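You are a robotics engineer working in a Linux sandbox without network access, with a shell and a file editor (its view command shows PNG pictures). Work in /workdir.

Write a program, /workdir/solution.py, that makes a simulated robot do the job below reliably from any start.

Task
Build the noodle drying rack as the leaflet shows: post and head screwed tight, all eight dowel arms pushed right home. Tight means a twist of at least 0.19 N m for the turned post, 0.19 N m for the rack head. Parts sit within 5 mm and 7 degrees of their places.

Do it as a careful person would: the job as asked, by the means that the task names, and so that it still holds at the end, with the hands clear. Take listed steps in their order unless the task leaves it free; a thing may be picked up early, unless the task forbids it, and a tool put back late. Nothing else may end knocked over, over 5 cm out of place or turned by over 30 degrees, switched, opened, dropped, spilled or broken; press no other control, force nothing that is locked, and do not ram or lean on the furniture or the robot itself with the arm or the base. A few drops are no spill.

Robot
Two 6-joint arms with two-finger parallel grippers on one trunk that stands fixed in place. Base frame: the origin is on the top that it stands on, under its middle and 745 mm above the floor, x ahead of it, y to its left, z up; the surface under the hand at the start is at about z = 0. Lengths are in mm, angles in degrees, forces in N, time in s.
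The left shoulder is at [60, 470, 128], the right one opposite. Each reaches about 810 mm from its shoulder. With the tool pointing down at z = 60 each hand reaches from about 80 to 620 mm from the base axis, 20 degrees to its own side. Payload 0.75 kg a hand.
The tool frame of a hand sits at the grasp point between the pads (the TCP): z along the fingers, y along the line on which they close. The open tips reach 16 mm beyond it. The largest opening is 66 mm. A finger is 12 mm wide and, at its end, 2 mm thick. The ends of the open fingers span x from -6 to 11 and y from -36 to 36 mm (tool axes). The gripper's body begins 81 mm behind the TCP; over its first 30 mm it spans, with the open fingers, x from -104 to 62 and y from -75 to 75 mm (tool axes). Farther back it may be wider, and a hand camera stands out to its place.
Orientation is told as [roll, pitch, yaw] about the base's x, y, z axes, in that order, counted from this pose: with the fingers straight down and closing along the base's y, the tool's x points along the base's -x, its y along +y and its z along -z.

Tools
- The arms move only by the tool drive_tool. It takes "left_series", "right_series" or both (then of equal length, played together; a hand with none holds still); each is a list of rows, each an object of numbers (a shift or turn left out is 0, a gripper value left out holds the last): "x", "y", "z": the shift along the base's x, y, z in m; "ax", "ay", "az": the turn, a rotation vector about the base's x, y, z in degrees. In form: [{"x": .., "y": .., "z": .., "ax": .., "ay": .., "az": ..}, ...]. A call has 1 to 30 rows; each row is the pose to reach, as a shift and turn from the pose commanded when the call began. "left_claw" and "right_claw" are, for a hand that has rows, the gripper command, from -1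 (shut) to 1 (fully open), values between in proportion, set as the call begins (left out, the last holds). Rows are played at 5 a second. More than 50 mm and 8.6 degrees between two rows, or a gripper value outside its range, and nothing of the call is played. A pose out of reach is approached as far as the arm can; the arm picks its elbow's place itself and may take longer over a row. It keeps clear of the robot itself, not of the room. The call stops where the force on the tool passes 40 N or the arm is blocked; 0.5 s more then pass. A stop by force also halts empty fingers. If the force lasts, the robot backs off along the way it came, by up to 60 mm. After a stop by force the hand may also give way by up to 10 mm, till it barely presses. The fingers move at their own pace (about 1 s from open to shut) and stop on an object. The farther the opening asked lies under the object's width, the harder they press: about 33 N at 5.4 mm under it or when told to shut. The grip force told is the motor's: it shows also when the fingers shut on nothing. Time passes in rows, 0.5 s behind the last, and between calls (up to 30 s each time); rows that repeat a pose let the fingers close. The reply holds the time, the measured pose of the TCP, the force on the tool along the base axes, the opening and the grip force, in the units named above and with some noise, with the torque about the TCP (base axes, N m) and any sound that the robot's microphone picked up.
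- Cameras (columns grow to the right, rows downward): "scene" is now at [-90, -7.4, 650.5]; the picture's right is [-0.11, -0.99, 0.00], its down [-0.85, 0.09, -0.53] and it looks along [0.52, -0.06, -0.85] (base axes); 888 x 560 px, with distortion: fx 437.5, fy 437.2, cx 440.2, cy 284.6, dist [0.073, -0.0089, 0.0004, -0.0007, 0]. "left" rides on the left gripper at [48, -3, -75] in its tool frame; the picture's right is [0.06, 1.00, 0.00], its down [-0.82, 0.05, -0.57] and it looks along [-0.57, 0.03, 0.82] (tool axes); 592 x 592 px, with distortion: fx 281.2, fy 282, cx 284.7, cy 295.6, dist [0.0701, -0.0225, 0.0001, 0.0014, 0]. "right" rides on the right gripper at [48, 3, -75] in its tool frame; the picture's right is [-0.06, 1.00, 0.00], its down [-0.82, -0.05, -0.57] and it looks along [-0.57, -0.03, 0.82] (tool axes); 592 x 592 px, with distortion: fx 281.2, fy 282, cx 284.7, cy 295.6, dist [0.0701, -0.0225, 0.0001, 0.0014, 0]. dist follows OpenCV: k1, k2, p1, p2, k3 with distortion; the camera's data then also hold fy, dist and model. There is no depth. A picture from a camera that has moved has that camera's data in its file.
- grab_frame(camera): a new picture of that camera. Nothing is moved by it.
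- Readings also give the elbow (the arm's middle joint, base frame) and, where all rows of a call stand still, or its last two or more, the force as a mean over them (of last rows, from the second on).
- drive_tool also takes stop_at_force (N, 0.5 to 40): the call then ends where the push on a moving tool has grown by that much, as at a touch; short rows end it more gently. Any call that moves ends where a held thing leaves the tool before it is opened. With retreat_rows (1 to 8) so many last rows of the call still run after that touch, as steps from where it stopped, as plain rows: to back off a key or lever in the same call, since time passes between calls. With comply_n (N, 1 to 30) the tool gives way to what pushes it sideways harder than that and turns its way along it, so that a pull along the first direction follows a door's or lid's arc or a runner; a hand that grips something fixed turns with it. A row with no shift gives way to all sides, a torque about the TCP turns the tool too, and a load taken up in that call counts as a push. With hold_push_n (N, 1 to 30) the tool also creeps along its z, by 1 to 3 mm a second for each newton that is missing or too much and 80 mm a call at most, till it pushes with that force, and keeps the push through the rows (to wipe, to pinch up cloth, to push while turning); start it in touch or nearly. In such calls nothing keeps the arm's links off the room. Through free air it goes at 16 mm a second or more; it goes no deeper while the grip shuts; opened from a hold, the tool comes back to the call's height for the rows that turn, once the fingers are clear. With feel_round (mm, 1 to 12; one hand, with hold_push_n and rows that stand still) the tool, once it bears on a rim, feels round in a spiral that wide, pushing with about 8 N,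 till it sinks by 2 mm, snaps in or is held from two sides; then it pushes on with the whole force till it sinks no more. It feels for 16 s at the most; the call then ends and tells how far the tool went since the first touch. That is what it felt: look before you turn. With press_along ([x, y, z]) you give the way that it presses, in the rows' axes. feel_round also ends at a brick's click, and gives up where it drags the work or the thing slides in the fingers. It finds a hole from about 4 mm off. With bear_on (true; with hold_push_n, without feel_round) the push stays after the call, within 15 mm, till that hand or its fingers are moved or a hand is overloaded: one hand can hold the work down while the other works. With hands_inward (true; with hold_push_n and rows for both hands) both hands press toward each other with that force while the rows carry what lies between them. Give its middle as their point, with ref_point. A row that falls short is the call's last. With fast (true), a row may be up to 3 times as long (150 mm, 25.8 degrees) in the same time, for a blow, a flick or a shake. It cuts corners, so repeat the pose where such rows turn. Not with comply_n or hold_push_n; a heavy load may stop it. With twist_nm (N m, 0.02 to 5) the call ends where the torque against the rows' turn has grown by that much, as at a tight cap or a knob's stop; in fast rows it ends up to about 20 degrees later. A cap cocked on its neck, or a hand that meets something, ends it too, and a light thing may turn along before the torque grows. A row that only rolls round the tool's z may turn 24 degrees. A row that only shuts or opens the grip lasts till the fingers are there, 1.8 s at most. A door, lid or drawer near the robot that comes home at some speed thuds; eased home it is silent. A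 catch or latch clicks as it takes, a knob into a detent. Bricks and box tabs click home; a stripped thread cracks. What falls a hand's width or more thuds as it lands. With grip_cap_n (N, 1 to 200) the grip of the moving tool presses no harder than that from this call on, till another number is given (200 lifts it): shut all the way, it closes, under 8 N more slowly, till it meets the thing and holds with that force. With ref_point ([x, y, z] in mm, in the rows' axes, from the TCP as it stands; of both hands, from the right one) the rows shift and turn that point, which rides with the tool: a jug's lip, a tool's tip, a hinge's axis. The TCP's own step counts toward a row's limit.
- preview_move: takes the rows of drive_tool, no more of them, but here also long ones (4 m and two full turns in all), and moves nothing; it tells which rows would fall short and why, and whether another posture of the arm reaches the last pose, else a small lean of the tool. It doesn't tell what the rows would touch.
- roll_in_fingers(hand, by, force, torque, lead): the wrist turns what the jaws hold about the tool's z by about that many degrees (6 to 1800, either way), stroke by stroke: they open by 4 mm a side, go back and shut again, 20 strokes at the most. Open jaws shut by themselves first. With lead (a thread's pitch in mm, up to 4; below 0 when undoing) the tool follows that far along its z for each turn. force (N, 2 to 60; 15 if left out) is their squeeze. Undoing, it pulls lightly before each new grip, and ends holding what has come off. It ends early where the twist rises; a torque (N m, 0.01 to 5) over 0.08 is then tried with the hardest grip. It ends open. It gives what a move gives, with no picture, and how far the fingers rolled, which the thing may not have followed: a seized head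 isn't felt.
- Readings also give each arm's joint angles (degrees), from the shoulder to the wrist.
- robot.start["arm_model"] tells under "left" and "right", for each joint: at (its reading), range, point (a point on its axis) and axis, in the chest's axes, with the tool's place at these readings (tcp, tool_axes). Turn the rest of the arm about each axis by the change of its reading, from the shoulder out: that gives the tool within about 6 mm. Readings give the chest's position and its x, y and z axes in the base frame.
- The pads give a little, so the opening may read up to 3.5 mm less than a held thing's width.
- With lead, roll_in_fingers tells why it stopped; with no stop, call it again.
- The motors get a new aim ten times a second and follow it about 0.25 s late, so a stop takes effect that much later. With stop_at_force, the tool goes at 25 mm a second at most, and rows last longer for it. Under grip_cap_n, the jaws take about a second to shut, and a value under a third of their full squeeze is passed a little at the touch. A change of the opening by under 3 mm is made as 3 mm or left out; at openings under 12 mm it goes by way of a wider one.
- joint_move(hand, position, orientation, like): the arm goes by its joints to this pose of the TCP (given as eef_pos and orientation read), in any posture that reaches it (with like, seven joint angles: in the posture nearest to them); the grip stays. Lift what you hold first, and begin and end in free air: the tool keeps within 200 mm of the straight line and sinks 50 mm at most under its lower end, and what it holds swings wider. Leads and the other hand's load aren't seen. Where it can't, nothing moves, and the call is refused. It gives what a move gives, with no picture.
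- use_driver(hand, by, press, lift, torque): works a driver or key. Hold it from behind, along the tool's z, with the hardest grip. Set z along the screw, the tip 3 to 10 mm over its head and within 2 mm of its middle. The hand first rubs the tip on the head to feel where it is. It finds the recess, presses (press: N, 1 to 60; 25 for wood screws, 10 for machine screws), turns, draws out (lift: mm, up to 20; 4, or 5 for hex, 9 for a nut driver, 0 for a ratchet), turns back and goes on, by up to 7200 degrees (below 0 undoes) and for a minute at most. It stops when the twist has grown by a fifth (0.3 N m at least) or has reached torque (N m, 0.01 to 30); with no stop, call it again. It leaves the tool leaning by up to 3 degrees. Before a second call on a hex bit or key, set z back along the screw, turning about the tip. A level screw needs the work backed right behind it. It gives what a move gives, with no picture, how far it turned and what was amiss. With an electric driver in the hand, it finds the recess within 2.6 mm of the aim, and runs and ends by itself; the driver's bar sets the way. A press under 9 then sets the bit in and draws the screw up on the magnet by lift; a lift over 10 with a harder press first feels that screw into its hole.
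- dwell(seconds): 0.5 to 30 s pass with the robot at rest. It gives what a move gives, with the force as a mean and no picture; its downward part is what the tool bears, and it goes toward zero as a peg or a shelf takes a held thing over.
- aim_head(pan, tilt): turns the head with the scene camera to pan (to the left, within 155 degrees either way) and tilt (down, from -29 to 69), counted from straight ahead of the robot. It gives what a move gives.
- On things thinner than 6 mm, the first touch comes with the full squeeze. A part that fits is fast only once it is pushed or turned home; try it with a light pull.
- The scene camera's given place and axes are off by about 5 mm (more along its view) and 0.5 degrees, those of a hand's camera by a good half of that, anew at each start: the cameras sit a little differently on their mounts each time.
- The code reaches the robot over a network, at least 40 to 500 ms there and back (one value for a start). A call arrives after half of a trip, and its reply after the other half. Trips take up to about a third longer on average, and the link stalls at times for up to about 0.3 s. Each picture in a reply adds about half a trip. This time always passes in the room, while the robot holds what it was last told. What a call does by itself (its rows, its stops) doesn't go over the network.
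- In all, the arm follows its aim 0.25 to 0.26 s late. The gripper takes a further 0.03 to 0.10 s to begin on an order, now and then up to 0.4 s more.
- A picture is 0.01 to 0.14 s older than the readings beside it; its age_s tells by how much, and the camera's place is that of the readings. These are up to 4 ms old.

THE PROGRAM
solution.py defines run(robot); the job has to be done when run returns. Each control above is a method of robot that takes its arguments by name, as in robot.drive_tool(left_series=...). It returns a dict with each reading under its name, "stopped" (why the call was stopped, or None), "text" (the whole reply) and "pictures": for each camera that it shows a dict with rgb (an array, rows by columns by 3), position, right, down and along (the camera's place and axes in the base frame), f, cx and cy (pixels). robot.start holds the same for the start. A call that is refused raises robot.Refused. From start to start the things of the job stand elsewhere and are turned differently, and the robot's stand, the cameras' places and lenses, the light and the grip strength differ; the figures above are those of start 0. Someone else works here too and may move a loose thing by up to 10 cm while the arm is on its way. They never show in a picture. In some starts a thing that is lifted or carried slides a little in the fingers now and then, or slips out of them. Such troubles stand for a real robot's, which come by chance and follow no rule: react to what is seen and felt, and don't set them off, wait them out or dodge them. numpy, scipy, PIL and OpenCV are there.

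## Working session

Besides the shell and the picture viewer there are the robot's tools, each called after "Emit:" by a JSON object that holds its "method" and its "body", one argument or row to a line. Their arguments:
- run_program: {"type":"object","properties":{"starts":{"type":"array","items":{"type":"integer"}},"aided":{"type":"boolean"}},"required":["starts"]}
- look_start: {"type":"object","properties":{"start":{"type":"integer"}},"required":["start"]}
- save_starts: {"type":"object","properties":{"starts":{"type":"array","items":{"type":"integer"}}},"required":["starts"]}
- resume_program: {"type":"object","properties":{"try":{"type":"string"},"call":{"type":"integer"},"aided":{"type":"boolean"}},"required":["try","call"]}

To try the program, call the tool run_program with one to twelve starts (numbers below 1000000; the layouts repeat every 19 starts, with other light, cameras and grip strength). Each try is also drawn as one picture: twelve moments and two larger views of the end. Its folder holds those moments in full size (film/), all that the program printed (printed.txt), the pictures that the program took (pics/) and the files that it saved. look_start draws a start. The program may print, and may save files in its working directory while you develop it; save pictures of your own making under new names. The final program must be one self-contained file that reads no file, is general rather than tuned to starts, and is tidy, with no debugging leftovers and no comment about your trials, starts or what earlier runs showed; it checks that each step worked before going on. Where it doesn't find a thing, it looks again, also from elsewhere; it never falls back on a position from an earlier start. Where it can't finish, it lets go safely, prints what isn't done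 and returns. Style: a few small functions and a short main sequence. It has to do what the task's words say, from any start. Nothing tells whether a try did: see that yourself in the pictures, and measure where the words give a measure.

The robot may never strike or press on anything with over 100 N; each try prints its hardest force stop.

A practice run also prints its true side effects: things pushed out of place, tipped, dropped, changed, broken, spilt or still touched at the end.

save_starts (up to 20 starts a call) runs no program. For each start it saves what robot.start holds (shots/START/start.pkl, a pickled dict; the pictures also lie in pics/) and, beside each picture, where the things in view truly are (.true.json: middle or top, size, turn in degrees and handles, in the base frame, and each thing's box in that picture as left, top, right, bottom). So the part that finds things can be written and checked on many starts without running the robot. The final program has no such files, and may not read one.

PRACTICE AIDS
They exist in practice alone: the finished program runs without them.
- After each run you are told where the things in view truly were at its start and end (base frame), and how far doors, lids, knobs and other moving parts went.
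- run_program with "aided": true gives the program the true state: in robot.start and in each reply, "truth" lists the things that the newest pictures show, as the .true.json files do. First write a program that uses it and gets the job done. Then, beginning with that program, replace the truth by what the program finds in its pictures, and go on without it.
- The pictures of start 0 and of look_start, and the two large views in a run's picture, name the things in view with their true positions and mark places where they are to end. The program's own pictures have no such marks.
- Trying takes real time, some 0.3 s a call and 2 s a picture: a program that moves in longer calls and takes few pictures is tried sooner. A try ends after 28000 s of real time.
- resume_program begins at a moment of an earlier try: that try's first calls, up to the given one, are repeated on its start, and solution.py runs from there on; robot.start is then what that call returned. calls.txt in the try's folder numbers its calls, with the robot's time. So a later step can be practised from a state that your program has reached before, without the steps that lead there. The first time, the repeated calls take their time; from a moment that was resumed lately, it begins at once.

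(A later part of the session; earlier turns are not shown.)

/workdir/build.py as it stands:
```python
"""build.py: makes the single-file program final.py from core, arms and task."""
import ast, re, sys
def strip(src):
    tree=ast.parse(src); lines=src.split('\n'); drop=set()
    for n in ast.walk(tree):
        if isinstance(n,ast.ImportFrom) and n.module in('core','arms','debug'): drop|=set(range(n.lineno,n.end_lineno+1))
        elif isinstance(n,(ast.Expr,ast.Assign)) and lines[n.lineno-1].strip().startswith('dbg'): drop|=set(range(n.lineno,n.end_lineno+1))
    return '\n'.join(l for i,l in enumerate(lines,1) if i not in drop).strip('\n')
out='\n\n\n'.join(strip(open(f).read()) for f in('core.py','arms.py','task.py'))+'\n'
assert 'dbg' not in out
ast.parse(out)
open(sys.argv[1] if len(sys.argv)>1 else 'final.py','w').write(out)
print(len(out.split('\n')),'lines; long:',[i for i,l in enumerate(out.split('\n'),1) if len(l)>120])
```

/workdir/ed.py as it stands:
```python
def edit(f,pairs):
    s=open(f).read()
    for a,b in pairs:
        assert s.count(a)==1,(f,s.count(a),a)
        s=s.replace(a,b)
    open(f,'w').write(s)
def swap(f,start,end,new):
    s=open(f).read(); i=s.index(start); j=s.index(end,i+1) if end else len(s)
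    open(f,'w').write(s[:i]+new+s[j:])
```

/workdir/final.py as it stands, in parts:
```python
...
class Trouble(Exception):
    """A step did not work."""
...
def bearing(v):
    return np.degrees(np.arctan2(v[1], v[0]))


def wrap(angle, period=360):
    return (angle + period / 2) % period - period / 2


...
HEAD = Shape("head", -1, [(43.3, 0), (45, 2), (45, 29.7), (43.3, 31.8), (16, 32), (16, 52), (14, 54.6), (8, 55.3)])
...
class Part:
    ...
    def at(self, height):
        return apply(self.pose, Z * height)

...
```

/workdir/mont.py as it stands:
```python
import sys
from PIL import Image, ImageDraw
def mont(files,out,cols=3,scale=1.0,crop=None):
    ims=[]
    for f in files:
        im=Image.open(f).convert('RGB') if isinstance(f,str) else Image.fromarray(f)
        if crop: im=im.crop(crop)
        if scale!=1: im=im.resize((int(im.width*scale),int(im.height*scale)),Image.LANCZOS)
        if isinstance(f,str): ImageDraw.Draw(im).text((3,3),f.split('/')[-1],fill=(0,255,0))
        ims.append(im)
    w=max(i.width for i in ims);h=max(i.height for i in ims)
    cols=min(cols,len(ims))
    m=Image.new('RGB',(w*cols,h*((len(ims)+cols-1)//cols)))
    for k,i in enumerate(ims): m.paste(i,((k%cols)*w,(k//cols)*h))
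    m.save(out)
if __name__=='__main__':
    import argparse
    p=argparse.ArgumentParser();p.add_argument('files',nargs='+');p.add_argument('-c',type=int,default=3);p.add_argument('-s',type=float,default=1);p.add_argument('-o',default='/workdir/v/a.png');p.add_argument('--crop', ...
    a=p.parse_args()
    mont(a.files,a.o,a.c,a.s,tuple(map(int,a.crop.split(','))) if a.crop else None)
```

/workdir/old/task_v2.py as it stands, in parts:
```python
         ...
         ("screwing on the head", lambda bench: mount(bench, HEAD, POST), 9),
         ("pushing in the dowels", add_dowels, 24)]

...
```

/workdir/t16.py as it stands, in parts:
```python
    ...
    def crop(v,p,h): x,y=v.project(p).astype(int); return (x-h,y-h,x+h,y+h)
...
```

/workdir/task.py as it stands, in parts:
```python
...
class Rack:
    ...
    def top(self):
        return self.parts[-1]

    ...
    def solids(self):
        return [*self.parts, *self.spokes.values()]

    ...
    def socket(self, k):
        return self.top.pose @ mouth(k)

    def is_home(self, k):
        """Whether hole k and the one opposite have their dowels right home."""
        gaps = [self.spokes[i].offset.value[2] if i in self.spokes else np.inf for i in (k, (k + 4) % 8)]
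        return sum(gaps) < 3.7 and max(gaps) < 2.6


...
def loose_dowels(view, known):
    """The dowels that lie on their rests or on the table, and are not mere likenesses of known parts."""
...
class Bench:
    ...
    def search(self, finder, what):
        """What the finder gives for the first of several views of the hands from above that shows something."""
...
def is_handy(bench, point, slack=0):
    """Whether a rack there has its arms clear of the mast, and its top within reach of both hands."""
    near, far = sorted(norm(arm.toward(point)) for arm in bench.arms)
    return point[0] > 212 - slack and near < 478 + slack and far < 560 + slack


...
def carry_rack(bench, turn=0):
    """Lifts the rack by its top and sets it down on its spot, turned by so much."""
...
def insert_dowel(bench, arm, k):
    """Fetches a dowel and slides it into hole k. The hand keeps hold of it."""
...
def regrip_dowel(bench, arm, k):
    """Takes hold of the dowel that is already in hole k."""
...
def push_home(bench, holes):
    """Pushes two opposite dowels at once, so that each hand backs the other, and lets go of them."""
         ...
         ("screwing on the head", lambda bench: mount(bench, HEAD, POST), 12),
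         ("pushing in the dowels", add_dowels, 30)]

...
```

View /workdir/v/a.png

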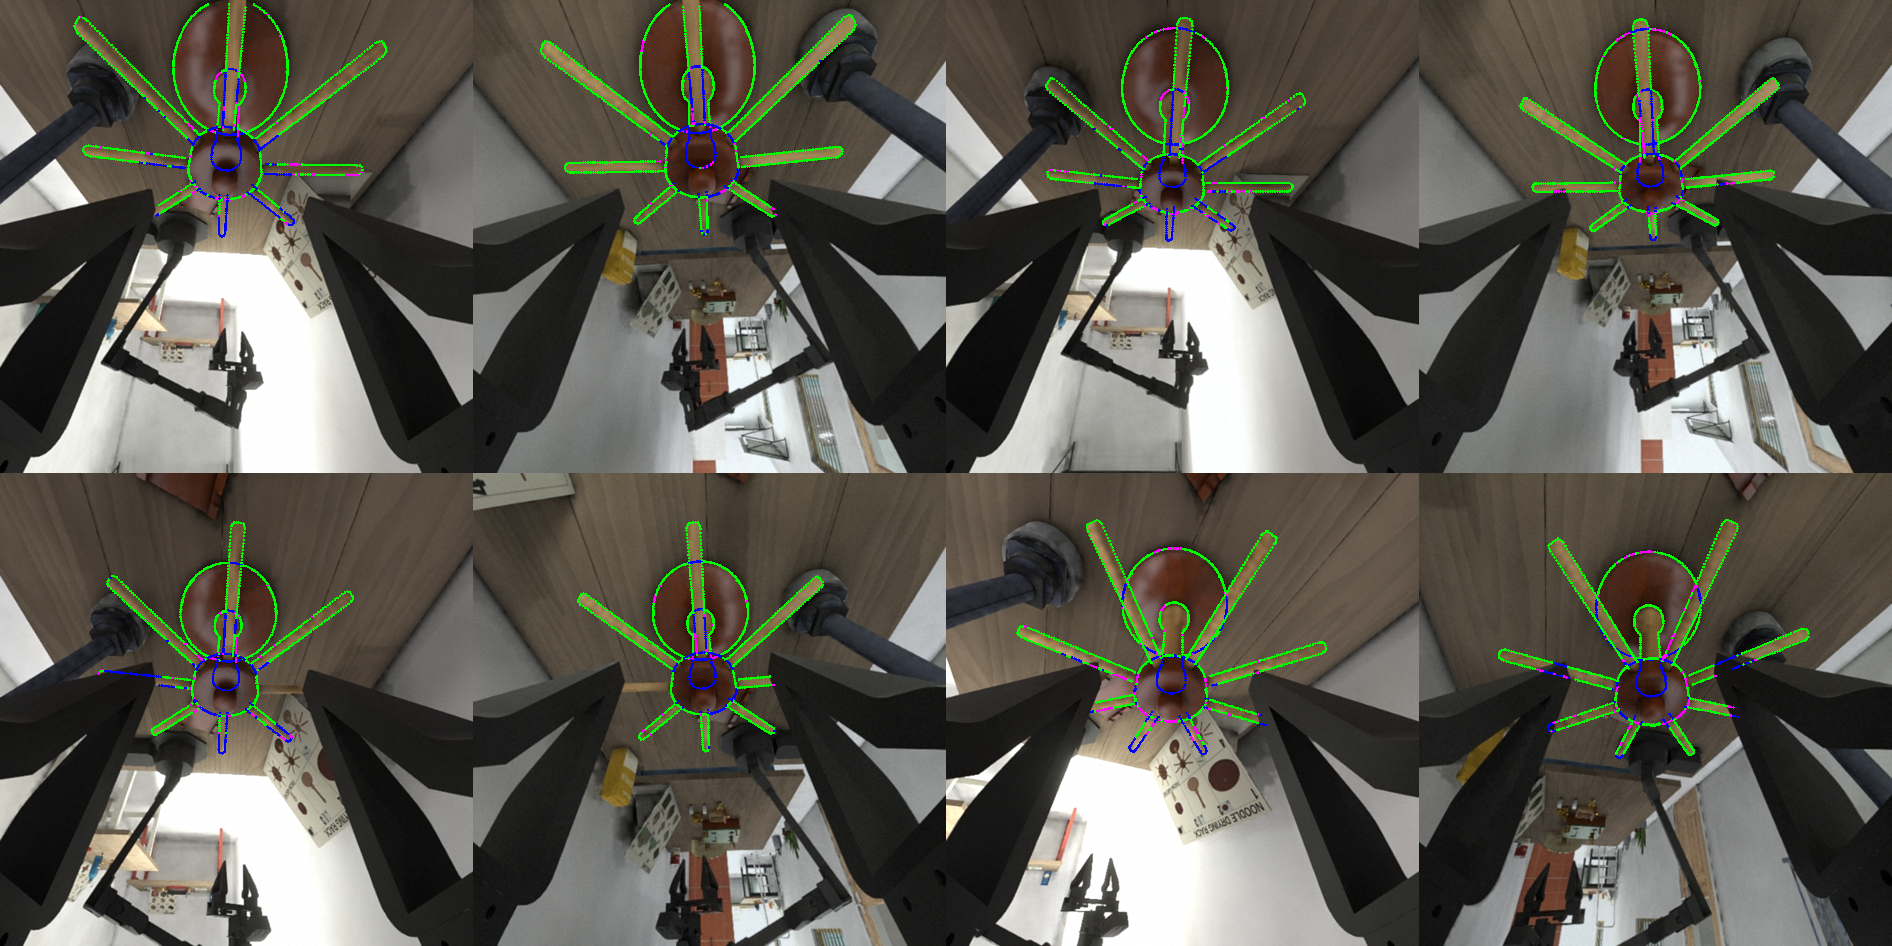

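```bash
cd /workdir && cp task.py old/task_039.py && cat ed.py && grep -n -A32 "^def add_dowels" task.py && grep -n -B1 -A5 "def is_home" task.py && grep -n "self.tight, self.seated" task.py && grep -n "foot.at(400)" task.py; grep -h -B7 -A1 "slipped out" runs/03[3-8]*/printed.txt | grep -E "T |slipped|grasp|closed in" | cut -c1-150 | head -70
```

```text
def edit(f,pairs):
    s=open(f).read()
    for a,b in pairs:
        assert s.count(a)==1,(f,s.count(a),a)
        s=s.replace(a,b)
    open(f,'w').write(s)
def swap(f,start,end,new):
    s=open(f).read(); i=s.index(start); j=s.index(end,i+1) if end else len(s)
    open(f,'w').write(s[:i]+new+s[j:])
594:def add_dowels(bench):
595-    """Turns the next pair of holes toward the hands, or fills it. Tells whether all dowels are home."""
596-    rack = bench.survey()
597-    if rack.top.shape is not HEAD:
598-        raise Trouble("the head is not to be seen on the post")
599-    turns = [wrap(90 - bearing(rack.socket(k)[:3, 2]), 180) for k in range(4) if not rack.is_home(k)]
600-    if not turns:
601-        return True
602-    turn = min(turns, key=abs)
603-    if abs(turn) > 8 or not is_handy(bench, rack.foot.at(0), 10):
604-        carry_rack(bench, turn)
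605-        return False
606-    holes = {arm: max(range(8), key=lambda k: arm.side * rack.socket(k)[1, 2]) for arm in bench.arms}
607-    empty = [arm for arm, k in holes.items() if k not in rack.spokes]
608-    if len(bench.loose) < len(empty):
609-        bench.loose += bench.search(lambda view: loose_dowels(view, rack.solids() + bench.loose), "a dowel")
610-    for arm in empty:
611-        insert_dowel(bench, arm, holes[arm])
612-    for arm in holes:
613-        if arm not in empty:
614-            regrip_dowel(bench, arm, holes[arm])
615-    push_home(bench, holes)
616-    return False
617-
618-
619-# ---------------------------------------------------------------- the job
620-
621-def clear_hands(bench):
622-    """After trouble: what a hand carries goes back onto the table, and both hands go aside."""
623-    for arm in bench.arms:
624-        for _ in range(3):
625-            try:
626-                if arm.load and arm.source is not None:
72-
73:    def is_home(self, k):
74-        """Whether hole k and the one opposite have their dowels right home."""
75-        gaps = [self.spokes[i].offset.value[2] if i in self.spokes else np.inf for i in (k, (k + 4) % 8)]
76-        return sum(gaps) < 3.7 and max(gaps) < 2.6
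77-
78-
115:        self.tight, self.seated, self.misses = set(), set(), []
165:            arm.travel(hand_pose(self.rack.foot.at(400) + Y * arm.side * 130, -arm.side * 90, 25), OPEN)
Trouble: the dowel slipped out of the right hand
Trouble: the dowel slipped out of the right hand
[1183]      T dowel arm [185, 273, 20] yaw -5 tilt 15 [12, 27] 
[1183]      T dowel rest [183, 252, 10] yaw -95 tilt 0 [0, 20] 
Trouble: the dowel slipped out of the right hand
Trouble: the dowel slipped out of the right hand
Trouble: the dowel slipped out of the left hand
[310]      T dowel arm [275, 225, 20] yaw -29 tilt 12 [13, 27] 
[310]      T dowel arm [254, 187, 20] yaw -29 tilt 12 [13, 27] 
[310]      T dowel arm [233, 150, 20] yaw -29 tilt 12 [13, 27] 
[310]      T dowel arm [283, 544, 321] yaw -60 tilt 18 [307, 335] r 613.8 az 84
Trouble: the dowel slipped out of the right hand
[517]      T turned post [218, -66, 121] yaw 69 tilt 0 [26, 215] 
[517]      T rack head [218, -66, 229] yaw -90 tilt 0 [201, 256] 
Trouble: the dowel slipped out of the left hand
[934]      T dowel arm [285, 541, 321] yaw -59 tilt 101 [302, 340] r 615.1 az 84
Trouble: the dowel slipped out of the right hand
[1105]      T dowel arm [210, 97, 12] yaw -95 tilt 103 [-1, 25] 
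Trouble: the dowel slipped out of the left hand
[158]   grasp right head 12 [ 426.5 -318.    52.7] z [ 2.8  3.2 -9.1] x [-5.8 -7.  -4.2]
[171]   closed in [ 1.2 -1.4 -0.8]
Trouble: the head slipped out of the right hand
[823]   grasp right dowel 11.0 [ 246.9 -368.8   31.2] z [-2.7  1.9 -9.4] x [ 7.7 -5.4 -3.3]
[824]      T dowel arm [248, 37, 218] yaw -90 tilt 13 [210, 225] r 98.0 az 90
[832]   closed in [ 0.3  0.2 -0.3]
Trouble: the dowel slipped out of the right hand
[1132]   grasp right dowel 11.0 [ 176.1 -300.4   28. ] z [-3.3  0.5 -9.4] x [ 9.3 -1.5 -3.3]
[1133]      T dowel arm [225, 120, 217] yaw 91 tilt 45 [208, 226] r 99.0 az 91
[1141]   closed in [-0.4 -0.2 -0.3]
Trouble: the dowel slipped out of the right hand
[365]   grasp right dowel 12.0 [ 117.1 -166.    26.7] z [ 3.4 -0.  -9.4] x [-9.4  0.  -3.4]
[366]      T dowel arm [255, 137, 217] yaw -89 tilt 16 [209, 225] r 98.0 az 91
[374]   closed in [0.9 0.2 0.4]
Trouble: the dowel slipped out of the right hand
```

```bash
cd /workdir && python - <<'E'
from ed import *
edit('task.py',[
('''    def is_home(self, k):
        """Whether hole k and the one opposite have their dowels right home."""
        gaps = [self.spokes[i].offset.value[2] if i in self.spokes else np.inf for i in (k, (k + 4) % 8)]
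        return sum(gaps) < 3.7 and max(gaps) < 2.6
''','''    def turn_for(self, k):
        """The turn of the rack that points hole k and the one opposite at the hands."""
        return wrap(90 - bearing(self.socket(k)[:3, 2]), 180)

    def unfinished(self, margin):
        """The pairs of opposite holes that lack a dowel, or whose dowels stand out farther than the others do."""
        gaps = np.reshape([self.spokes[k].offset.value[2] if k in self.spokes else np.inf for k in range(8)], (2, 4))
        usual = np.clip(np.median(gaps.sum(axis=0)), 0.6, 2.6)
        return np.flatnonzero((gaps.sum(axis=0) > usual + margin) | (gaps.max(axis=0) > usual / 2 + margin))
'''),
('self.tight, self.seated, self.misses = set(), set(), []','self.tight, self.seated, self.misses, self.repeats = set(), set(), [], 0'),
('self.rack.foot.at(400) + Y * arm.side * 130, -arm.side * 90, 25)','self.rack.foot.at(390) + Y * arm.side * 175, -arm.side * 90, 26)'),
])
swap('task.py','def add_dowels(bench):','# ---------------------------------------------------------------- the job','''def fill_pair(bench):
    """Gets a dowel right home in each of the two holes that point at the hands."""
    rack = bench.rack
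    holes = {arm: max(range(8), key=lambda k: arm.side * rack.socket(k)[1, 2]) for arm in bench.arms}
    empty = [arm for arm, k in holes.items() if k not in rack.spokes]
    if len(bench.loose) < len(empty):
        bench.loose += bench.search(lambda view: loose_dowels(view, rack.solids() + bench.loose), "a dowel")
    for arm in empty:
        insert_dowel(bench, arm, holes[arm])
    for arm in holes:
        if arm not in empty:
            regrip_dowel(bench, arm, holes[arm])
    push_home(bench, holes)
    bench.repeats += not empty


def add_dowels(bench):
    """Turns the next unfinished pair of holes toward the hands and fills it. Tells whether all dowels are home."""
    def survey():
        if bench.survey().top.shape is not HEAD:
            raise Trouble("the head is not to be seen on the post")
        return bench.rack

    pairs = survey().unfinished(1.4 + 0.4 * min(bench.repeats, 3))
    if len(pairs) == 0:
        return True
    turn = min(map(bench.rack.turn_for, pairs), key=abs)
    for _ in range(3):
        if abs(turn) < 8 and is_handy(bench, bench.rack.foot.at(0), 10):
            fill_pair(bench)
            break
        carry_rack(bench, turn)
        turn = min(map(survey().turn_for, range(4)), key=abs)
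    return False


''')
edit('task.py',[('add_dowels, 30)','add_dowels, 24)')])
E
python build.py; for f in $(grep -l "slipped out" runs/03[3-8]*/printed.txt); do echo $f; grep -E -B3 -A12 "slipped out" $f | grep -E "T (dowel arm|rack head|turned)|slipped|closed in|sight|~|== step|^--" | cut -c1-110 | head -16; done | head -130
```

```text
1450 lines; long: []
runs/033_start1/printed.txt
Trouble: the dowel slipped out of the right hand
== step 4 call 982 t 1863.2 cpu 68
[984]      T dowel arm [152, -65, 6] yaw 160 tilt 175 [0, 12] 
[984]      T dowel arm [162, -152, 20] yaw -6 tilt 15 [12, 27] 
[984]      T dowel arm [158, -195, 20] yaw -6 tilt 15 [12, 27] 
[984]      T dowel arm [153, -238, 20] yaw -6 tilt 15 [12, 27] 
[984]      T turned post [224, 68, 121] yaw 19 tilt 0 [26, 215] 
[984]      T rack head [224, 68, 229] yaw 134 tilt 0 [201, 256] 
--
Trouble: the dowel slipped out of the right hand
== step 4 call 1076 t 2044.7 cpu 73
[1078]      T dowel arm [149, -67, 6] yaw 167 tilt 136 [-2, 15] 
[1078]      T dowel arm [163, -150, 20] yaw -7 tilt 15 [13, 27] 
[1078]      T dowel arm [158, -192, 20] yaw -7 tilt 15 [12, 27] 
[1078]      T dowel arm [153, -235, 20] yaw -7 tilt 15 [12, 27] 
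--
runs/033_start9/printed.txt
[310]      T dowel arm [283, 544, 321] yaw -60 tilt 18 [307, 335] r 613.8 az 84
Trouble: the dowel slipped out of the right hand
== step 4 call 329 t 567.5 cpu 28
[331]      T dowel arm [212, 110, 20] yaw -29 tilt 15 [12, 27] 
[331]      T dowel arm [213, -333, 20] yaw 19 tilt 15 [12, 27] 
[350]      T dowel arm [285, 542, 320] yaw -60 tilt 16 [307, 334] r 612.0 az 83
--
Trouble: the dowel slipped out of the left hand
== step 4 call 541 t 919.5 cpu 38
[543]      T dowel arm [277, 228, 20] yaw -29 tilt 15 [13, 27] 
[543]      T dowel arm [235, 189, 22] yaw -77 tilt 169 [5, 38] 
--
[934]      T dowel arm [285, 541, 321] yaw -59 tilt 101 [302, 340] r 615.1 az 84
Trouble: the dowel slipped out of the right hand
== step 4 call 955 t 1661.2 cpu 61
[957]      T dowel arm [85, -240, 6] yaw 140 tilt 68 [-2, 14] 
runs/037_start4/printed.txt
[171]   closed in [ 1.2 -1.4 -0.8]
Trouble: the head slipped out of the right hand
== step 3 call 178 t 300.5 cpu 41
[180]      T rack head [398, -332, 28] yaw 178 tilt 0 [0, 55] 
[193]   closed in [-0.8 -0.1  0. ]
--
[832]   closed in [ 0.3  0.2 -0.3]
Trouble: the dowel slipped out of the right hand
== step 4 call 844 t 1162.5 cpu 104
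[846]      T dowel arm [248, 37, 214] yaw -90 tilt 15 [203, 226] r 98.0 az 90
[846]      T dowel arm [264, -389, 20] yaw -28 tilt 103 [-2, 41] 
runs/037_start7/printed.txt
[1141]   closed in [-0.4 -0.2 -0.3]
Trouble: the dowel slipped out of the right hand
== step 4 call 1153 t 2198.3 cpu 160
[1155]      T dowel arm [226, 120, 214] yaw 91 tilt 45 [202, 227] r 99.0 az 91
[1155]      T dowel arm [159, -300, 20] yaw -9 tilt 15 [12, 27] 
runs/038_start10/printed.txt
[374]   closed in [0.9 0.2 0.4]
Trouble: the dowel slipped out of the right hand
== step 4 call 386 t 742.1 cpu 54
[388]      T dowel arm [256, 137, 214] yaw -89 tilt 15 [203, 225] r 98.0 az 91
[388]      T dowel arm [125, -163, 20] yaw 0 tilt 15 [12, 27] 
[388]      T dowel arm [146, -205, 20] yaw 0 tilt 12 [13, 27] 
[388]      T dowel arm [146, -248, 20] yaw 0 tilt 12 [13, 27] 
[388]      T dowel arm [146, -291, 20] yaw 0 tilt 12 [13, 27] 
```

```bash
cd /workdir && python - <<'E'
from ed import *
edit('task.py',[('    if len(bench.loose) < len(empty):\n','    while len(bench.loose) < len(empty):\n')])
E
python build.py solution.py && python -c "import solution" && diff old/solution_039.py solution.py
```

```text
1450 lines; long: []
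868,871c868,876
<     def is_home(self, k):
<         """Whether hole k and the one opposite have their dowels right home."""
<         gaps = [self.spokes[i].offset.value[2] if i in self.spokes else np.inf for i in (k, (k + 4) % 8)]
<         return sum(gaps) < 3.7 and max(gaps) < 2.6
---
>     def turn_for(self, k):
>         """The turn of the rack that points hole k and the one opposite at the hands."""
>         return wrap(90 - bearing(self.socket(k)[:3, 2]), 180)
> 
>     def unfinished(self, margin):
>         """The pairs of opposite holes that lack a dowel, or whose dowels stand out farther than the others do."""
>         gaps = np.reshape([self.spokes[k].offset.value[2] if k in self.spokes else np.inf for k in range(8)], (2, 4))
>         usual = np.clip(np.median(gaps.sum(axis=0)), 0.6, 2.6)
>         return np.flatnonzero((gaps.sum(axis=0) > usual + margin) | (gaps.max(axis=0) > usual / 2 + margin))
910c915
<         self.tight, self.seated, self.misses = set(), set(), []
---
>         self.tight, self.seated, self.misses, self.repeats = set(), set(), [], 0
958c963
<             arm.travel(hand_pose(self.rack.foot.at(400) + Y * arm.side * 130, -arm.side * 90, 25), OPEN)
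---
>             arm.travel(hand_pose(self.rack.foot.at(390) + Y * arm.side * 175, -arm.side * 90, 26), OPEN)
1365,1376c1370,1372
< def add_dowels(bench):
<     """Turns the next pair of holes toward the hands, or fills it. Tells whether all dowels are home."""
<     rack = bench.survey()
<     if rack.top.shape is not HEAD:
<         raise Trouble("the head is not to be seen on the post")
<     turns = [wrap(90 - bearing(rack.socket(k)[:3, 2]), 180) for k in range(4) if not rack.is_home(k)]
<     if not turns:
<         return True
<     turn = min(turns, key=abs)
<     if abs(turn) > 8 or not is_handy(bench, rack.foot.at(0), 10):
<         carry_rack(bench, turn)
<         return False
---
> def fill_pair(bench):
>     """Gets a dowel right home in each of the two holes that point at the hands."""
>     rack = bench.rack
1379c1375
<     if len(bench.loose) < len(empty):
---
>     while len(bench.loose) < len(empty):
1386a1383,1402
>     bench.repeats += not empty
> 
> 
> def add_dowels(bench):
>     """Turns the next unfinished pair of holes toward the hands and fills it. Tells whether all dowels are home."""
>     def survey():
>         if bench.survey().top.shape is not HEAD:
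>             raise Trouble("the head is not to be seen on the post")
>         return bench.rack
> 
>     pairs = survey().unfinished(1.4 + 0.4 * min(bench.repeats, 3))
>     if len(pairs) == 0:
>         return True
>     turn = min(map(bench.rack.turn_for, pairs), key=abs)
>     for _ in range(3):
>         if abs(turn) < 8 and is_handy(bench, bench.rack.foot.at(0), 10):
>             fill_pair(bench)
>             break
>         carry_rack(bench, turn)
>         turn = min(map(survey().turn_for, range(4)), key=abs)
1423c1439
<          ("pushing in the dowels", add_dowels, 30)]
---
>          ("pushing in the dowels", add_dowels, 24)]
```

Emit:
{"method": "run_program", "body": {
  "starts": [108,109,110,111,112,113,114,115]
}}

```text
start 108: the program ran to its end; ended at 1337 s after 846 calls; force stops 0; side effects: none; picture: runs/044_start108/film.png
truly, at the start (base frame, mm): noodle rack foot middle [276.0, -54.0, 20.0], turned 167.0 degrees; dowel arm middle [276.0, 274.0, 20.0], turned 4.0 degrees; dowel arm middle [279.0, 231.0, 20.0], turned 4.0 degrees; dowel arm middle [282.0, 188.0, 20.0], turned 4.0 degrees; dowel arm middle [285.0, 143.0, 20.0], turned 4.0 degrees; dowel arm middle [277.0, -255.0, 20.0], turned 18.0 degrees; dowel arm middle [291.0, -296.0, 20.0], turned 18.0 degrees; dowel arm middle [305.0, -336.0, 20.0], turned 18.0 degrees; dowel arm middle [318.0, -377.0, 20.0], turned 18.0 degrees; turned post middle [307.0, 332.0, 23.0], turned -27.0 degrees; rack head middle [447.0, -244.0, 28.0], turned -174.0 degrees; dowel rest middle [280.0, 209.0, 10.0], turned -86.0 degrees; dowel rest middle [298.0, -317.0, 10.0], turned -72.0 degrees; rack leaflet middle [636.0, -444.0, 133.0], turned -92.0 degrees
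truly, at the end (base frame, mm): noodle rack foot middle [279.0, -49.0, 20.0], turned -86.0 degrees; dowel arm middle [287.0, 49.0, 214.0], turned -95.0 degrees; dowel arm middle [215.0, 25.0, 214.0], turned -49.0 degrees; dowel arm middle [181.0, -43.0, 214.0], turned -3.0 degrees; dowel arm middle [205.0, -113.0, 214.0], turned -139.0 degrees; dowel arm middle [354.0, 16.0, 214.0], turned -139.0 degrees; dowel arm middle [378.0, -56.0, 214.0], turned 176.0 degrees; dowel arm middle [344.0, -123.0, 214.0], turned 131.0 degrees; dowel arm middle [271.0, -147.0, 214.0], turned 85.0 degrees; turned post middle [279.0, -49.0, 121.0], turned -155.0 degrees; rack head middle [279.0, -49.0, 229.0], turned -49.0 degrees; dowel rest middle [298.0, -316.0, 10.0], turned -72.0 degrees
Trouble: the dowel does not sit in the left hand as it should
Trouble: the dowel slipped out of the left hand
The rack is built.

start 109: the program ran to its end; ended at 1161 s after 769 calls; force stops 0; side effects: none; picture: runs/044_start109/film.png
truly, at the start (base frame, mm): noodle rack foot middle [210.0, -21.0, 20.0], turned 13.0 degrees; dowel arm middle [166.0, 298.0, 20.0], turned 7.0 degrees; dowel arm middle [171.0, 255.0, 20.0], turned 7.0 degrees; dowel arm middle [176.0, 212.0, 20.0], turned 7.0 degrees; dowel arm middle [181.0, 168.0, 20.0], turned 7.0 degrees; dowel arm middle [132.0, -228.0, 20.0], turned 25.0 degrees; dowel arm middle [150.0, -266.0, 20.0], turned 25.0 degrees; dowel arm middle [168.0, -305.0, 20.0], turned 25.0 degrees; dowel arm middle [187.0, -344.0, 20.0], turned 25.0 degrees; turned post middle [373.0, 352.0, 23.0], turned 55.0 degrees; rack head middle [328.0, -265.0, 28.0], turned -179.0 degrees; rack leaflet middle [486.0, -410.0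, 133.0], turned -90.0 degrees; dowel rest middle [160.0, -287.0, 10.0], turned -65.0 degrees; dowel rest middle [173.0, 233.0, 10.0], turned -83.0 degrees
truly, at the end (base frame, mm): noodle rack foot middle [207.0, -22.0, 20.0], turned -133.0 degrees; dowel arm middle [207.0, 76.0, 214.0], turned 90.0 degrees; dowel arm middle [277.0, 47.0, 214.0], turned -135.0 degrees; dowel arm middle [306.0, -22.0, 214.0], turned -180.0 degrees; dowel arm middle [277.0, -92.0, 214.0], turned 135.0 degrees; dowel arm middle [137.0, 47.0, 214.0], turned -44.0 degrees; dowel arm middle [109.0, -23.0, 214.0], turned 1.0 degrees; dowel arm middle [138.0, -92.0, 214.0], turned -135.0 degrees; dowel arm middle [208.0, -120.0, 214.0], turned -90.0 degrees; turned post middle [207.0, -22.0, 121.0], turned -93.0 degrees; rack head middle [207.0, -22.0, 229.0], turned 45.0 degrees; fine semolina bag middle [515.0, 520.0, 85.0], turned -80.0 degrees; rack leaflet middle [486.0, -410.0, 133.0], turned -90.0 degrees; dowel rest middle [158.0, -283.0, 10.0], turned -65.0 degrees
The rack is built.

start 110: the program ran to its end; ended at 1488 s after 917 calls; force stops 1, the hardest at 45 N; side effects: none; picture: runs/044_start110/film.png
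truly, at the start (base frame, mm): noodle rack foot middle [535.0, 260.0, 20.0], turned -102.0 degrees; dowel arm middle [197.0, 275.0, 20.0], turned -3.0 degrees; dowel arm middle [194.0, 232.0, 20.0], turned -3.0 degrees; dowel arm middle [191.0, 189.0, 20.0], turned -3.0 degrees; dowel arm middle [189.0, 144.0, 20.0], turned -3.0 degrees; dowel arm middle [305.0, -140.0, 20.0], turned -7.0 degrees; dowel arm middle [300.0, -183.0, 20.0], turned -7.0 degrees; dowel arm middle [295.0, -226.0, 20.0], turned -7.0 degrees; dowel arm middle [290.0, -268.0, 20.0], turned -7.0 degrees; turned post middle [396.0, 499.0, 23.0], turned -102.0 degrees; rack head middle [464.0, -247.0, 28.0], turned 177.0 degrees; dowel rest middle [297.0, -205.0, 10.0], turned -97.0 degrees; dowel rest middle [193.0, 210.0, 10.0], turned -93.0 degrees; rack leaflet middle [644.0, -349.0, 133.0], turned -90.0 degrees
truly, at the end (base frame, mm): noodle rack foot middle [215.0, 25.0, 20.0], turned 17.0 degrees; dowel arm middle [214.0, 124.0, 214.0], turned -90.0 degrees; dowel arm middle [144.0, 93.0, 214.0], turned 136.0 degrees; dowel arm middle [117.0, 23.0, 214.0], turned -178.0 degrees; dowel arm middle [148.0, -48.0, 214.0], turned 48.0 degrees; dowel arm middle [282.0, 97.0, 214.0], turned -132.0 degrees; dowel arm middle [313.0, 28.0, 214.0], turned -178.0 degrees; dowel arm middle [286.0, -43.0, 214.0], turned 136.0 degrees; dowel arm middle [217.0, -73.0, 214.0], turned -89.0 degrees; turned post middle [215.0, 25.0, 121.0], turned -144.0 degrees; rack head middle [215.0, 25.0, 229.0], turned -44.0 degrees
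Trouble: the dowel slipped out of the right hand
Trouble: a move was stopped: stopped in row 2 (right hand): the force on the tool passed its limit at 45 N (the readings are from after the stop); the commanded pose is now the measured one
The rack is built.

start 111: the program ran to its end; ended at 1221 s after 783 calls; force stops 0; side effects: none; picture: runs/044_start111/film.png
truly, at the start (base frame, mm): noodle rack foot middle [209.0, 18.0, 20.0], turned 96.0 degrees; dowel arm middle [193.0, 320.0, 20.0], turned 14.0 degrees; dowel arm middle [204.0, 279.0, 20.0], turned 14.0 degrees; dowel arm middle [214.0, 237.0, 20.0], turned 14.0 degrees; dowel arm middle [225.0, 193.0, 20.0], turned 14.0 degrees; dowel arm middle [238.0, -149.0, 20.0], turned -6.0 degrees; dowel arm middle [233.0, -191.0, 20.0], turned -6.0 degrees; dowel arm middle [228.0, -234.0, 20.0], turned -6.0 degrees; dowel arm middle [224.0, -277.0, 20.0], turned -6.0 degrees; turned post middle [385.0, 442.0, 23.0], turned -150.0 degrees; rack head middle [382.0, -185.0, 28.0], turned 174.0 degrees; dowel rest middle [209.0, 257.0, 10.0], turned -76.0 degrees; dowel rest middle [231.0, -214.0, 10.0], turned -96.0 degrees; rack leaflet middle [636.0, -265.0, 133.0], turned -89.0 degrees
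truly, at the end (base frame, mm): noodle rack foot middle [209.0, 14.0, 20.0], turned -140.0 degrees; dowel arm middle [212.0, 112.0, 214.0], turned 88.0 degrees; dowel arm middle [142.0, 85.0, 214.0], turned -46.0 degrees; dowel arm middle [111.0, 16.0, 214.0], turned 179.0 degrees; dowel arm middle [139.0, -56.0, 214.0], turned 45.0 degrees; dowel arm middle [280.0, 82.0, 214.0], turned -135.0 degrees; dowel arm middle [307.0, 12.0, 214.0], turned 179.0 degrees; dowel arm middle [278.0, -58.0, 214.0], turned 134.0 degrees; dowel arm middle [207.0, -85.0, 214.0], turned 89.0 degrees; turned post middle [209.0, 14.0, 121.0], turned -165.0 degrees; rack head middle [209.0, 14.0, 229.0], turned -47.0 degrees; dowel rest middle [209.0, 256.0, 10.0], turned -76.0 degrees
The rack is built.

start 112: the program ran to its end; ended at 1493 s after 818 calls; force stops 0; side effects: none; picture: runs/044_start112/film.png
truly, at the start (base frame, mm): noodle rack foot middle [227.0, 17.0, 20.0], turned 7.0 degrees; dowel arm middle [71.0, 302.0, 20.0], turned -2.0 degrees; dowel arm middle [69.0, 259.0, 20.0], turned -2.0 degrees; dowel arm middle [68.0, 216.0, 20.0], turned -2.0 degrees; dowel arm middle [66.0, 171.0, 20.0], turned -2.0 degrees; dowel arm middle [169.0, -196.0, 20.0], turned -27.0 degrees; dowel arm middle [150.0, -234.0, 20.0], turned -27.0 degrees; dowel arm middle [131.0, -273.0, 20.0], turned -27.0 degrees; dowel arm middle [111.0, -311.0, 20.0], turned -27.0 degrees; turned post middle [292.0, 390.0, 23.0], turned 95.0 degrees; rack head middle [308.0, -240.0, 28.0], turned -180.0 degrees; rack leaflet middle [486.0, -385.0, 133.0], turned -91.0 degrees; dowel rest middle [140.0, -254.0, 10.0], turned -117.0 degrees; dowel rest middle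 [69.0, 237.0, 10.0], turned -92.0 degrees
truly, at the end (base frame, mm): noodle rack foot middle [227.0, 22.0, 20.0], turned 122.0 degrees; dowel arm middle [227.0, 120.0, 214.0], turned 90.0 degrees; dowel arm middle [157.0, 92.0, 214.0], turned -45.0 degrees; dowel arm middle [128.0, 22.0, 214.0], turned 0.0 degrees; dowel arm middle [157.0, -48.0, 214.0], turned 46.0 degrees; dowel arm middle [296.0, 92.0, 214.0], turned 46.0 degrees; dowel arm middle [325.0, 22.0, 214.0], turned 0.0 degrees; dowel arm middle [296.0, -47.0, 214.0], turned -45.0 degrees; dowel arm middle [226.0, -76.0, 214.0], turned 90.0 degrees; turned post middle [227.0, 22.0, 121.0], turned -153.0 degrees; rack head middle [227.0, 22.0, 229.0], turned -46.0 degrees; fine semolina bag middle [515.0, 520.0, 85.0], turned -80.0 degrees; rack leaflet middle [486.0, -385.0, 133.0], turned -91.0 degrees
The rack is built.

start 113: the program ran to its end; ended at 1238 s after 826 calls; force stops 0; side effects: none; picture: runs/044_start113/film.png
truly, at the start (base frame, mm): noodle rack foot middle [281.0, -12.0, 20.0], turned 150.0 degrees; dowel arm middle [128.0, 322.0, 20.0], turned 10.0 degrees; dowel arm middle [135.0, 280.0, 20.0], turned 10.0 degrees; dowel arm middle [142.0, 237.0, 20.0], turned 10.0 degrees; dowel arm middle [150.0, 193.0, 20.0], turned 10.0 degrees; dowel arm middle [213.0, -244.0, 20.0], turned 38.0 degrees; dowel arm middle [239.0, -278.0, 20.0], turned 38.0 degrees; dowel arm middle [266.0, -312.0, 20.0], turned 38.0 degrees; dowel arm middle [292.0, -346.0, 20.0], turned 38.0 degrees; turned post middle [522.0, 341.0, 23.0], turned -114.0 degrees; rack head middle [418.0, -258.0, 28.0], turned -179.0 degrees; dowel rest middle [253.0, -296.0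, 10.0], turned -52.0 degrees; dowel rest middle [139.0, 257.0, 10.0], turned -80.0 degrees; rack leaflet middle [588.0, -407.0, 133.0], turned -90.0 degrees
truly, at the end (base frame, mm): noodle rack foot middle [257.0, -39.0, 20.0], turned 53.0 degrees; dowel arm middle [258.0, 60.0, 214.0], turned 90.0 degrees; dowel arm middle [188.0, 31.0, 214.0], turned -45.0 degrees; dowel arm middle [159.0, -38.0, 214.0], turned 0.0 degrees; dowel arm middle [188.0, -109.0, 214.0], turned 46.0 degrees; dowel arm middle [325.0, 33.0, 214.0], turned -132.0 degrees; dowel arm middle [355.0, -37.0, 214.0], turned -179.0 degrees; dowel arm middle [328.0, -108.0, 214.0], turned 136.0 degrees; dowel arm middle [258.0, -137.0, 214.0], turned 91.0 degrees; turned post middle [257.0, -39.0, 121.0], turned -142.0 degrees; rack head middle [257.0, -39.0, 229.0], turned -45.0 degrees; dowel rest middle [249.0, -291.0, 10.0], turned -53.0 degrees; rack leaflet middle [588.0, -407.0, 133.0], turned -90.0 degrees; fine semolina bag middle [615.0, 520.0, 85.0], turned -80.0 degrees
Trouble: the post slipped out of the left hand
The rack is built.

start 114: the program ran to its end; ended at 1220 s after 773 calls; force stops 0; side effects: none; picture: runs/044_start114/film.png
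truly, at the start (base frame, mm): noodle rack foot middle [260.0, 13.0, 20.0], turned 165.0 degrees; dowel arm middle [190.0, 326.0, 20.0], turned 6.0 degrees; dowel arm middle [195.0, 283.0, 20.0], turned 6.0 degrees; dowel arm middle [200.0, 241.0, 20.0], turned 6.0 degrees; dowel arm middle [205.0, 196.0, 20.0], turned 6.0 degrees; dowel arm middle [168.0, -180.0, 20.0], turned 1.0 degrees; dowel arm middle [169.0, -223.0, 20.0], turned 1.0 degrees; dowel arm middle [170.0, -266.0, 20.0], turned 1.0 degrees; dowel arm middle [171.0, -309.0, 20.0], turned 1.0 degrees; turned post middle [453.0, 318.0, 23.0], turned 85.0 degrees; rack head middle [327.0, -314.0, 28.0], turned -118.0 degrees; rack leaflet middle [524.0, -404.0, 133.0], turned -90.0 degrees; dowel rest middle [198.0, 261.0, 10.0], turned -84.0 degrees; dowel rest middle [170.0, -246.0, 10.0], turned -89.0 degrees
truly, at the end (base frame, mm): noodle rack foot middle [250.0, 36.0, 20.0], turned 14.0 degrees; dowel arm middle [249.0, 134.0, 214.0], turned 91.0 degrees; dowel arm middle [319.0, 106.0, 214.0], turned -134.0 degrees; dowel arm middle [348.0, 37.0, 214.0], turned -179.0 degrees; dowel arm middle [320.0, -32.0, 214.0], turned 136.0 degrees; dowel arm middle [178.0, 103.0, 214.0], turned -42.0 degrees; dowel arm middle [152.0, 33.0, 214.0], turned 2.0 degrees; dowel arm middle [182.0, -35.0, 214.0], turned 47.0 degrees; dowel arm middle [252.0, -62.0, 214.0], turned -89.0 degrees; turned post middle [250.0, 36.0, 121.0], turned -69.0 degrees; rack head middle [250.0, 36.0, 229.0], turned 135.0 degrees; rack leaflet middle [524.0, -404.0, 133.0], turned -90.0 degrees; fine semolina bag middle [565.0, 520.0, 85.0], turned -80.0 degrees; dowel rest middle [197.0, 266.0, 10.0], turned -84.0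 degrees
The rack is built.

start 115: the program ran to its end; ended at 1237 s after 840 calls; force stops 0; side effects: none; picture: runs/044_start115/film.png
truly, at the start (base frame, mm): noodle rack foot middle [203.0, 40.0, 20.0], turned 87.0 degrees; dowel arm middle [191.0, 313.0, 20.0], turned -7.0 degrees; dowel arm middle [186.0, 271.0, 20.0], turned -7.0 degrees; dowel arm middle [181.0, 228.0, 20.0], turned -7.0 degrees; dowel arm middle [176.0, 183.0, 20.0], turned -7.0 degrees; dowel arm middle [166.0, -112.0, 20.0], turned -6.0 degrees; dowel arm middle [161.0, -155.0, 20.0], turned -6.0 degrees; dowel arm middle [157.0, -198.0, 20.0], turned -6.0 degrees; dowel arm middle [152.0, -241.0, 20.0], turned -6.0 degrees; turned post middle [562.0, 317.0, 23.0], turned -145.0 degrees; rack head middle [338.0, -219.0, 28.0], turned 172.0 degrees; dowel rest middle [159.0, -177.0, 10.0], turned -96.0 degrees; dowel rest middle [184.0, 248.0, 10.0], turned -97.0 degrees; rack leaflet middle [587.0, -374.0, 133.0], turned -88.0 degrees
truly, at the end (base frame, mm): noodle rack foot middle [225.0, 26.0, 20.0], turned -44.0 degrees; dowel arm middle [229.0, 124.0, 214.0], turned 88.0 degrees; dowel arm middle [297.0, 92.0, 214.0], turned -138.0 degrees; dowel arm middle [323.0, 21.0, 214.0], turned 177.0 degrees; dowel arm middle [292.0, -45.0, 214.0], turned 134.0 degrees; dowel arm middle [157.0, 98.0, 214.0], turned 134.0 degrees; dowel arm middle [126.0, 29.0, 214.0], turned 179.0 degrees; dowel arm middle [153.0, -42.0, 214.0], turned 44.0 degrees; dowel arm middle [220.0, -72.0, 214.0], turned 88.0 degrees; turned post middle [225.0, 26.0, 121.0], turned -76.0 degrees; rack head middle [225.0, 26.0, 229.0], turned 42.0 degrees; fine semolina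 bag middle [615.0, 520.0, 85.0], turned -80.0 degrees; rack leaflet middle [587.0, -374.0, 133.0], turned -88.0 degrees
The rack is built.
```

```bash
cd /workdir && cp solution.py old/solution_044.py && cat > meas.py <<'E'
import numpy as np
def meas(name,c,ds):
    out=[];az=[]
    for x,y,z,yaw in ds:
        r=np.hypot(x-c[0],y-c[1]); a=np.degrees(np.arctan2(y-c[1],x-c[0])); az.append(a)
        out.append((r-98,np.hypot(r-98,z-217.5),abs((yaw-a+90)%180-90)))
    o=np.array(out); sp=np.diff(np.r_[np.sort(az),min(az)+360])
    print(name,len(ds),'short of home max %.1f'%o[:,0].max(),'off place max %.1f'%o[:,1].max(),'yaw off max %.1f'%o[:,2].max(),'spacing %.0f..%.0f'%(sp.min(),sp.max()))
E
python - <<'E'
from meas import meas
meas(108,(279,-49),[(287,49,214,-95),(215,25,214,-49),(181,-43,214,-3),(205,-113,214,-139),(354,16,214,-139),(378,-56,214,176),(344,-123,214,131),(271,-147,214,85)])
meas(109,(207,-22),[(207,76,214,90),(277,47,214,-135),(306,-22,214,-180),(277,-92,214,135),(137,47,214,-44),(109,-23,214,1),(138,-92,214,-135),(208,-120,214,-90)])
meas(110,(215,25),[(214,124,214,-90),(144,93,214,136),(117,23,214,-178),(148,-48,214,48),(282,97,214,-132),(313,28,214,-178),(286,-43,214,136),(217,-73,214,-89)])
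meas(111,(209,14),[(212,112,214,88),(142,85,214,-46),(111,16,214,179),(139,-56,214,45),(280,82,214,-135),(307,12,214,179),(278,-58,214,134),(207,-85,214,89)])
meas(112,(227,22),[(227,120,214,90),(157,92,214,-45),(128,22,214,0),(157,-48,214,46),(296,92,214,46),(325,22,214,0),(296,-47,214,-45),(226,-76,214,90)])
meas(113,(257,-39),[(258,60,214,90),(188,31,214,-45),(159,-38,214,0),(188,-109,214,46),(325,33,214,-132),(355,-37,214,-179),(328,-108,214,136),(258,-137,214,91)])
meas(114,(250,36),[(249,134,214,91),(319,106,214,-134),(348,37,214,-179),(320,-32,214,136),(178,103,214,-42),(152,33,214,2),(182,-35,214,47),(252,-62,214,-89)])
meas(115,(225,26),[(229,124,214,88),(297,92,214,-138),(323,21,214,177),(292,-45,214,134),(157,98,214,134),(126,29,214,179),(153,-42,214,44),(220,-72,214,88)])
E
for s in 110 112; do ls runs/044_start$s/pics/*.png | sed 's/.*\///; s/.png//; s/_scene/s/; s/_left/l/; s/_right/r/' | sort -n | tr '\n' ' '; echo; done; awk '{d=$2-p; p=$2; if (d>14) print $0, "gap", d}' runs/044_start112/calls.txt
```

```text
108 8 short of home max 1.2 off place max 3.7 yaw off max 0.5 spacing 44..46
109 8 short of home max 1.0 off place max 3.6 yaw off max 0.6 spacing 44..45
110 8 short of home max 1.1 off place max 3.7 yaw off max 0.9 spacing 44..46
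111 8 short of home max 1.7 off place max 3.9 yaw off max 1.2 spacing 44..46
112 8 short of home max 1.0 off place max 3.6 yaw off max 1.0 spacing 44..46
113 8 short of home max 1.0 off place max 3.6 yaw off max 1.4 spacing 43..46
114 8 short of home max 0.4 off place max 3.5 yaw off max 0.9 spacing 44..46
115 8 short of home max 1.0 off place max 3.7 yaw off max 0.9 spacing 44..46
000l 000r 000s 007s 011l 015l 019l 022l 028l 031l 035l 042r 046r 050r 053r 059r 062r 066r 070s 075l 077l 105s 106s 111l 115l 117l 131s 132l 134s 135l 145s 146l 154s 159l 222s 223s 226r 230r 232r 243s 244r 246s 247r 255s 256r 262s 267l 324s 325s 328l 333r 341l 360s 363l 368r 373l 378l 380l 396s 397l 399s 400l 408s 409l 414r 418r 420r 432s 433r 435s 436r 444s 445r 462s 465l 470r 476l 492s 495l 500r 505l 509l 511l 524s 525l 530s 531l 533s 534l 542s 543l 548r 553r 555r 566s 567r 569s 570r 578s 579r 596s 599l 604r 610l 625s 628l 633r 638l 642l 644l 658s 659l 662s 663l 671s 672l 677r 681r 683r 696s 697r 700s 701r 710s 711r 713s 714r 722s 723r 740s 743l 748r 754l 769s 772l 777r 782l 786l 788l 799s 800l 802s 803l 812s 813l 818r 822r 824r 840s 843l 848r 853r 857r 859r 874s 877l 882l 887r 892r 896r 898r 910s 911r 913s 914r 922s 923r 929l 931l 952s 955l 960r 
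000l 000r 000s 007s 011l 015l 019l 023l 029l 032l 036l 044r 048r 052r 056r 062r 065r 069r 073s 074s 077l 082l 084l 099s 100l 102s 103l 112s 113l 121s 127l 190s 191s 194r 198r 200r 211s 212r 214s 215r 223s 224r 230s 235l 300s 301s 304l 309r 316r 329s 332l 337r 343l 347l 349l 361s 362l 364s 365l 373s 374l 379r 384r 386r 398s 399r 401s 402r 411s 412r 415s 416r 424s 425r 442s 445l 450r 456l 472s 475l 480r 486l 501s 504l 509r 514l 518l 520l 531s 532l 535s 536l 545s 546l 551r 555r 557r 568s 569r 571s 572r 580s 581r 598s 601l 606r 612l 630s 633l 638r 644l 648l 650l 661s 662l 666s 667l 675s 676l 681r 685r 687r 698s 699r 701s 702r 710s 711r 728s 731l 736r 742l 757s 760l 765r 770l 774l 776l 786s 787l 790s 791l 801s 802l 808r 812r 814r 825s 826r 828s 829r 838s 839r 856s 859l 864r 
```

```bash
cd /workdir && p=runs/044_start110/pics && python - <<'E'
from mont import mont
from PIL import Image
import numpy as np
p='runs/044_start110/pics/'
def sc(n): return np.array(Image.open(p+n+'_scene.png').convert('RGB').crop((430,200,726,496)).resize((592,592),Image.LANCZOS))
mont([p+'824_right.png',sc('840'),p+'853_right.png',p+'857_right.png',p+'859_right.png',sc('874'),p+'896_right.png',p+'898_right.png'],'v/a.png',4,0.8)
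E
grep -n -B2 -A14 "^def close_in" task.py
```

```text
265-
266-
267:def close_in(arm, part, grasp, stops, around=()):
268-    """Brings the open hand along its fingers to a grasp on a part, and looks again at each stop."""
269-    for back in stops:
270-        arm.settle(arm.within_reach(backed(part.pose @ grasp, back)), 4)
271-        relocate(arm, part, around)
272-    arm.settle(arm.within_reach(backed(part.pose @ grasp, 24)), 2.5)
273-    arm.move(backed(part.pose @ grasp, 6), 4)
274-    if (inv(part.pose @ grasp) @ arm.pose)[2, 3] < -12:
275-        raise Trouble(f"something keeps the fingers from the {part.shape.name}")
276-    arm.settle(backed(part.pose @ grasp, 6), 1.5)
277-    arm.press(part.pose @ grasp)
278-    dbg(('  closed in', (inv(part.pose @ grasp) @ arm.pose)[:3, 3]))
279-
280-
281-def shut_on(arm, shape, width):
```

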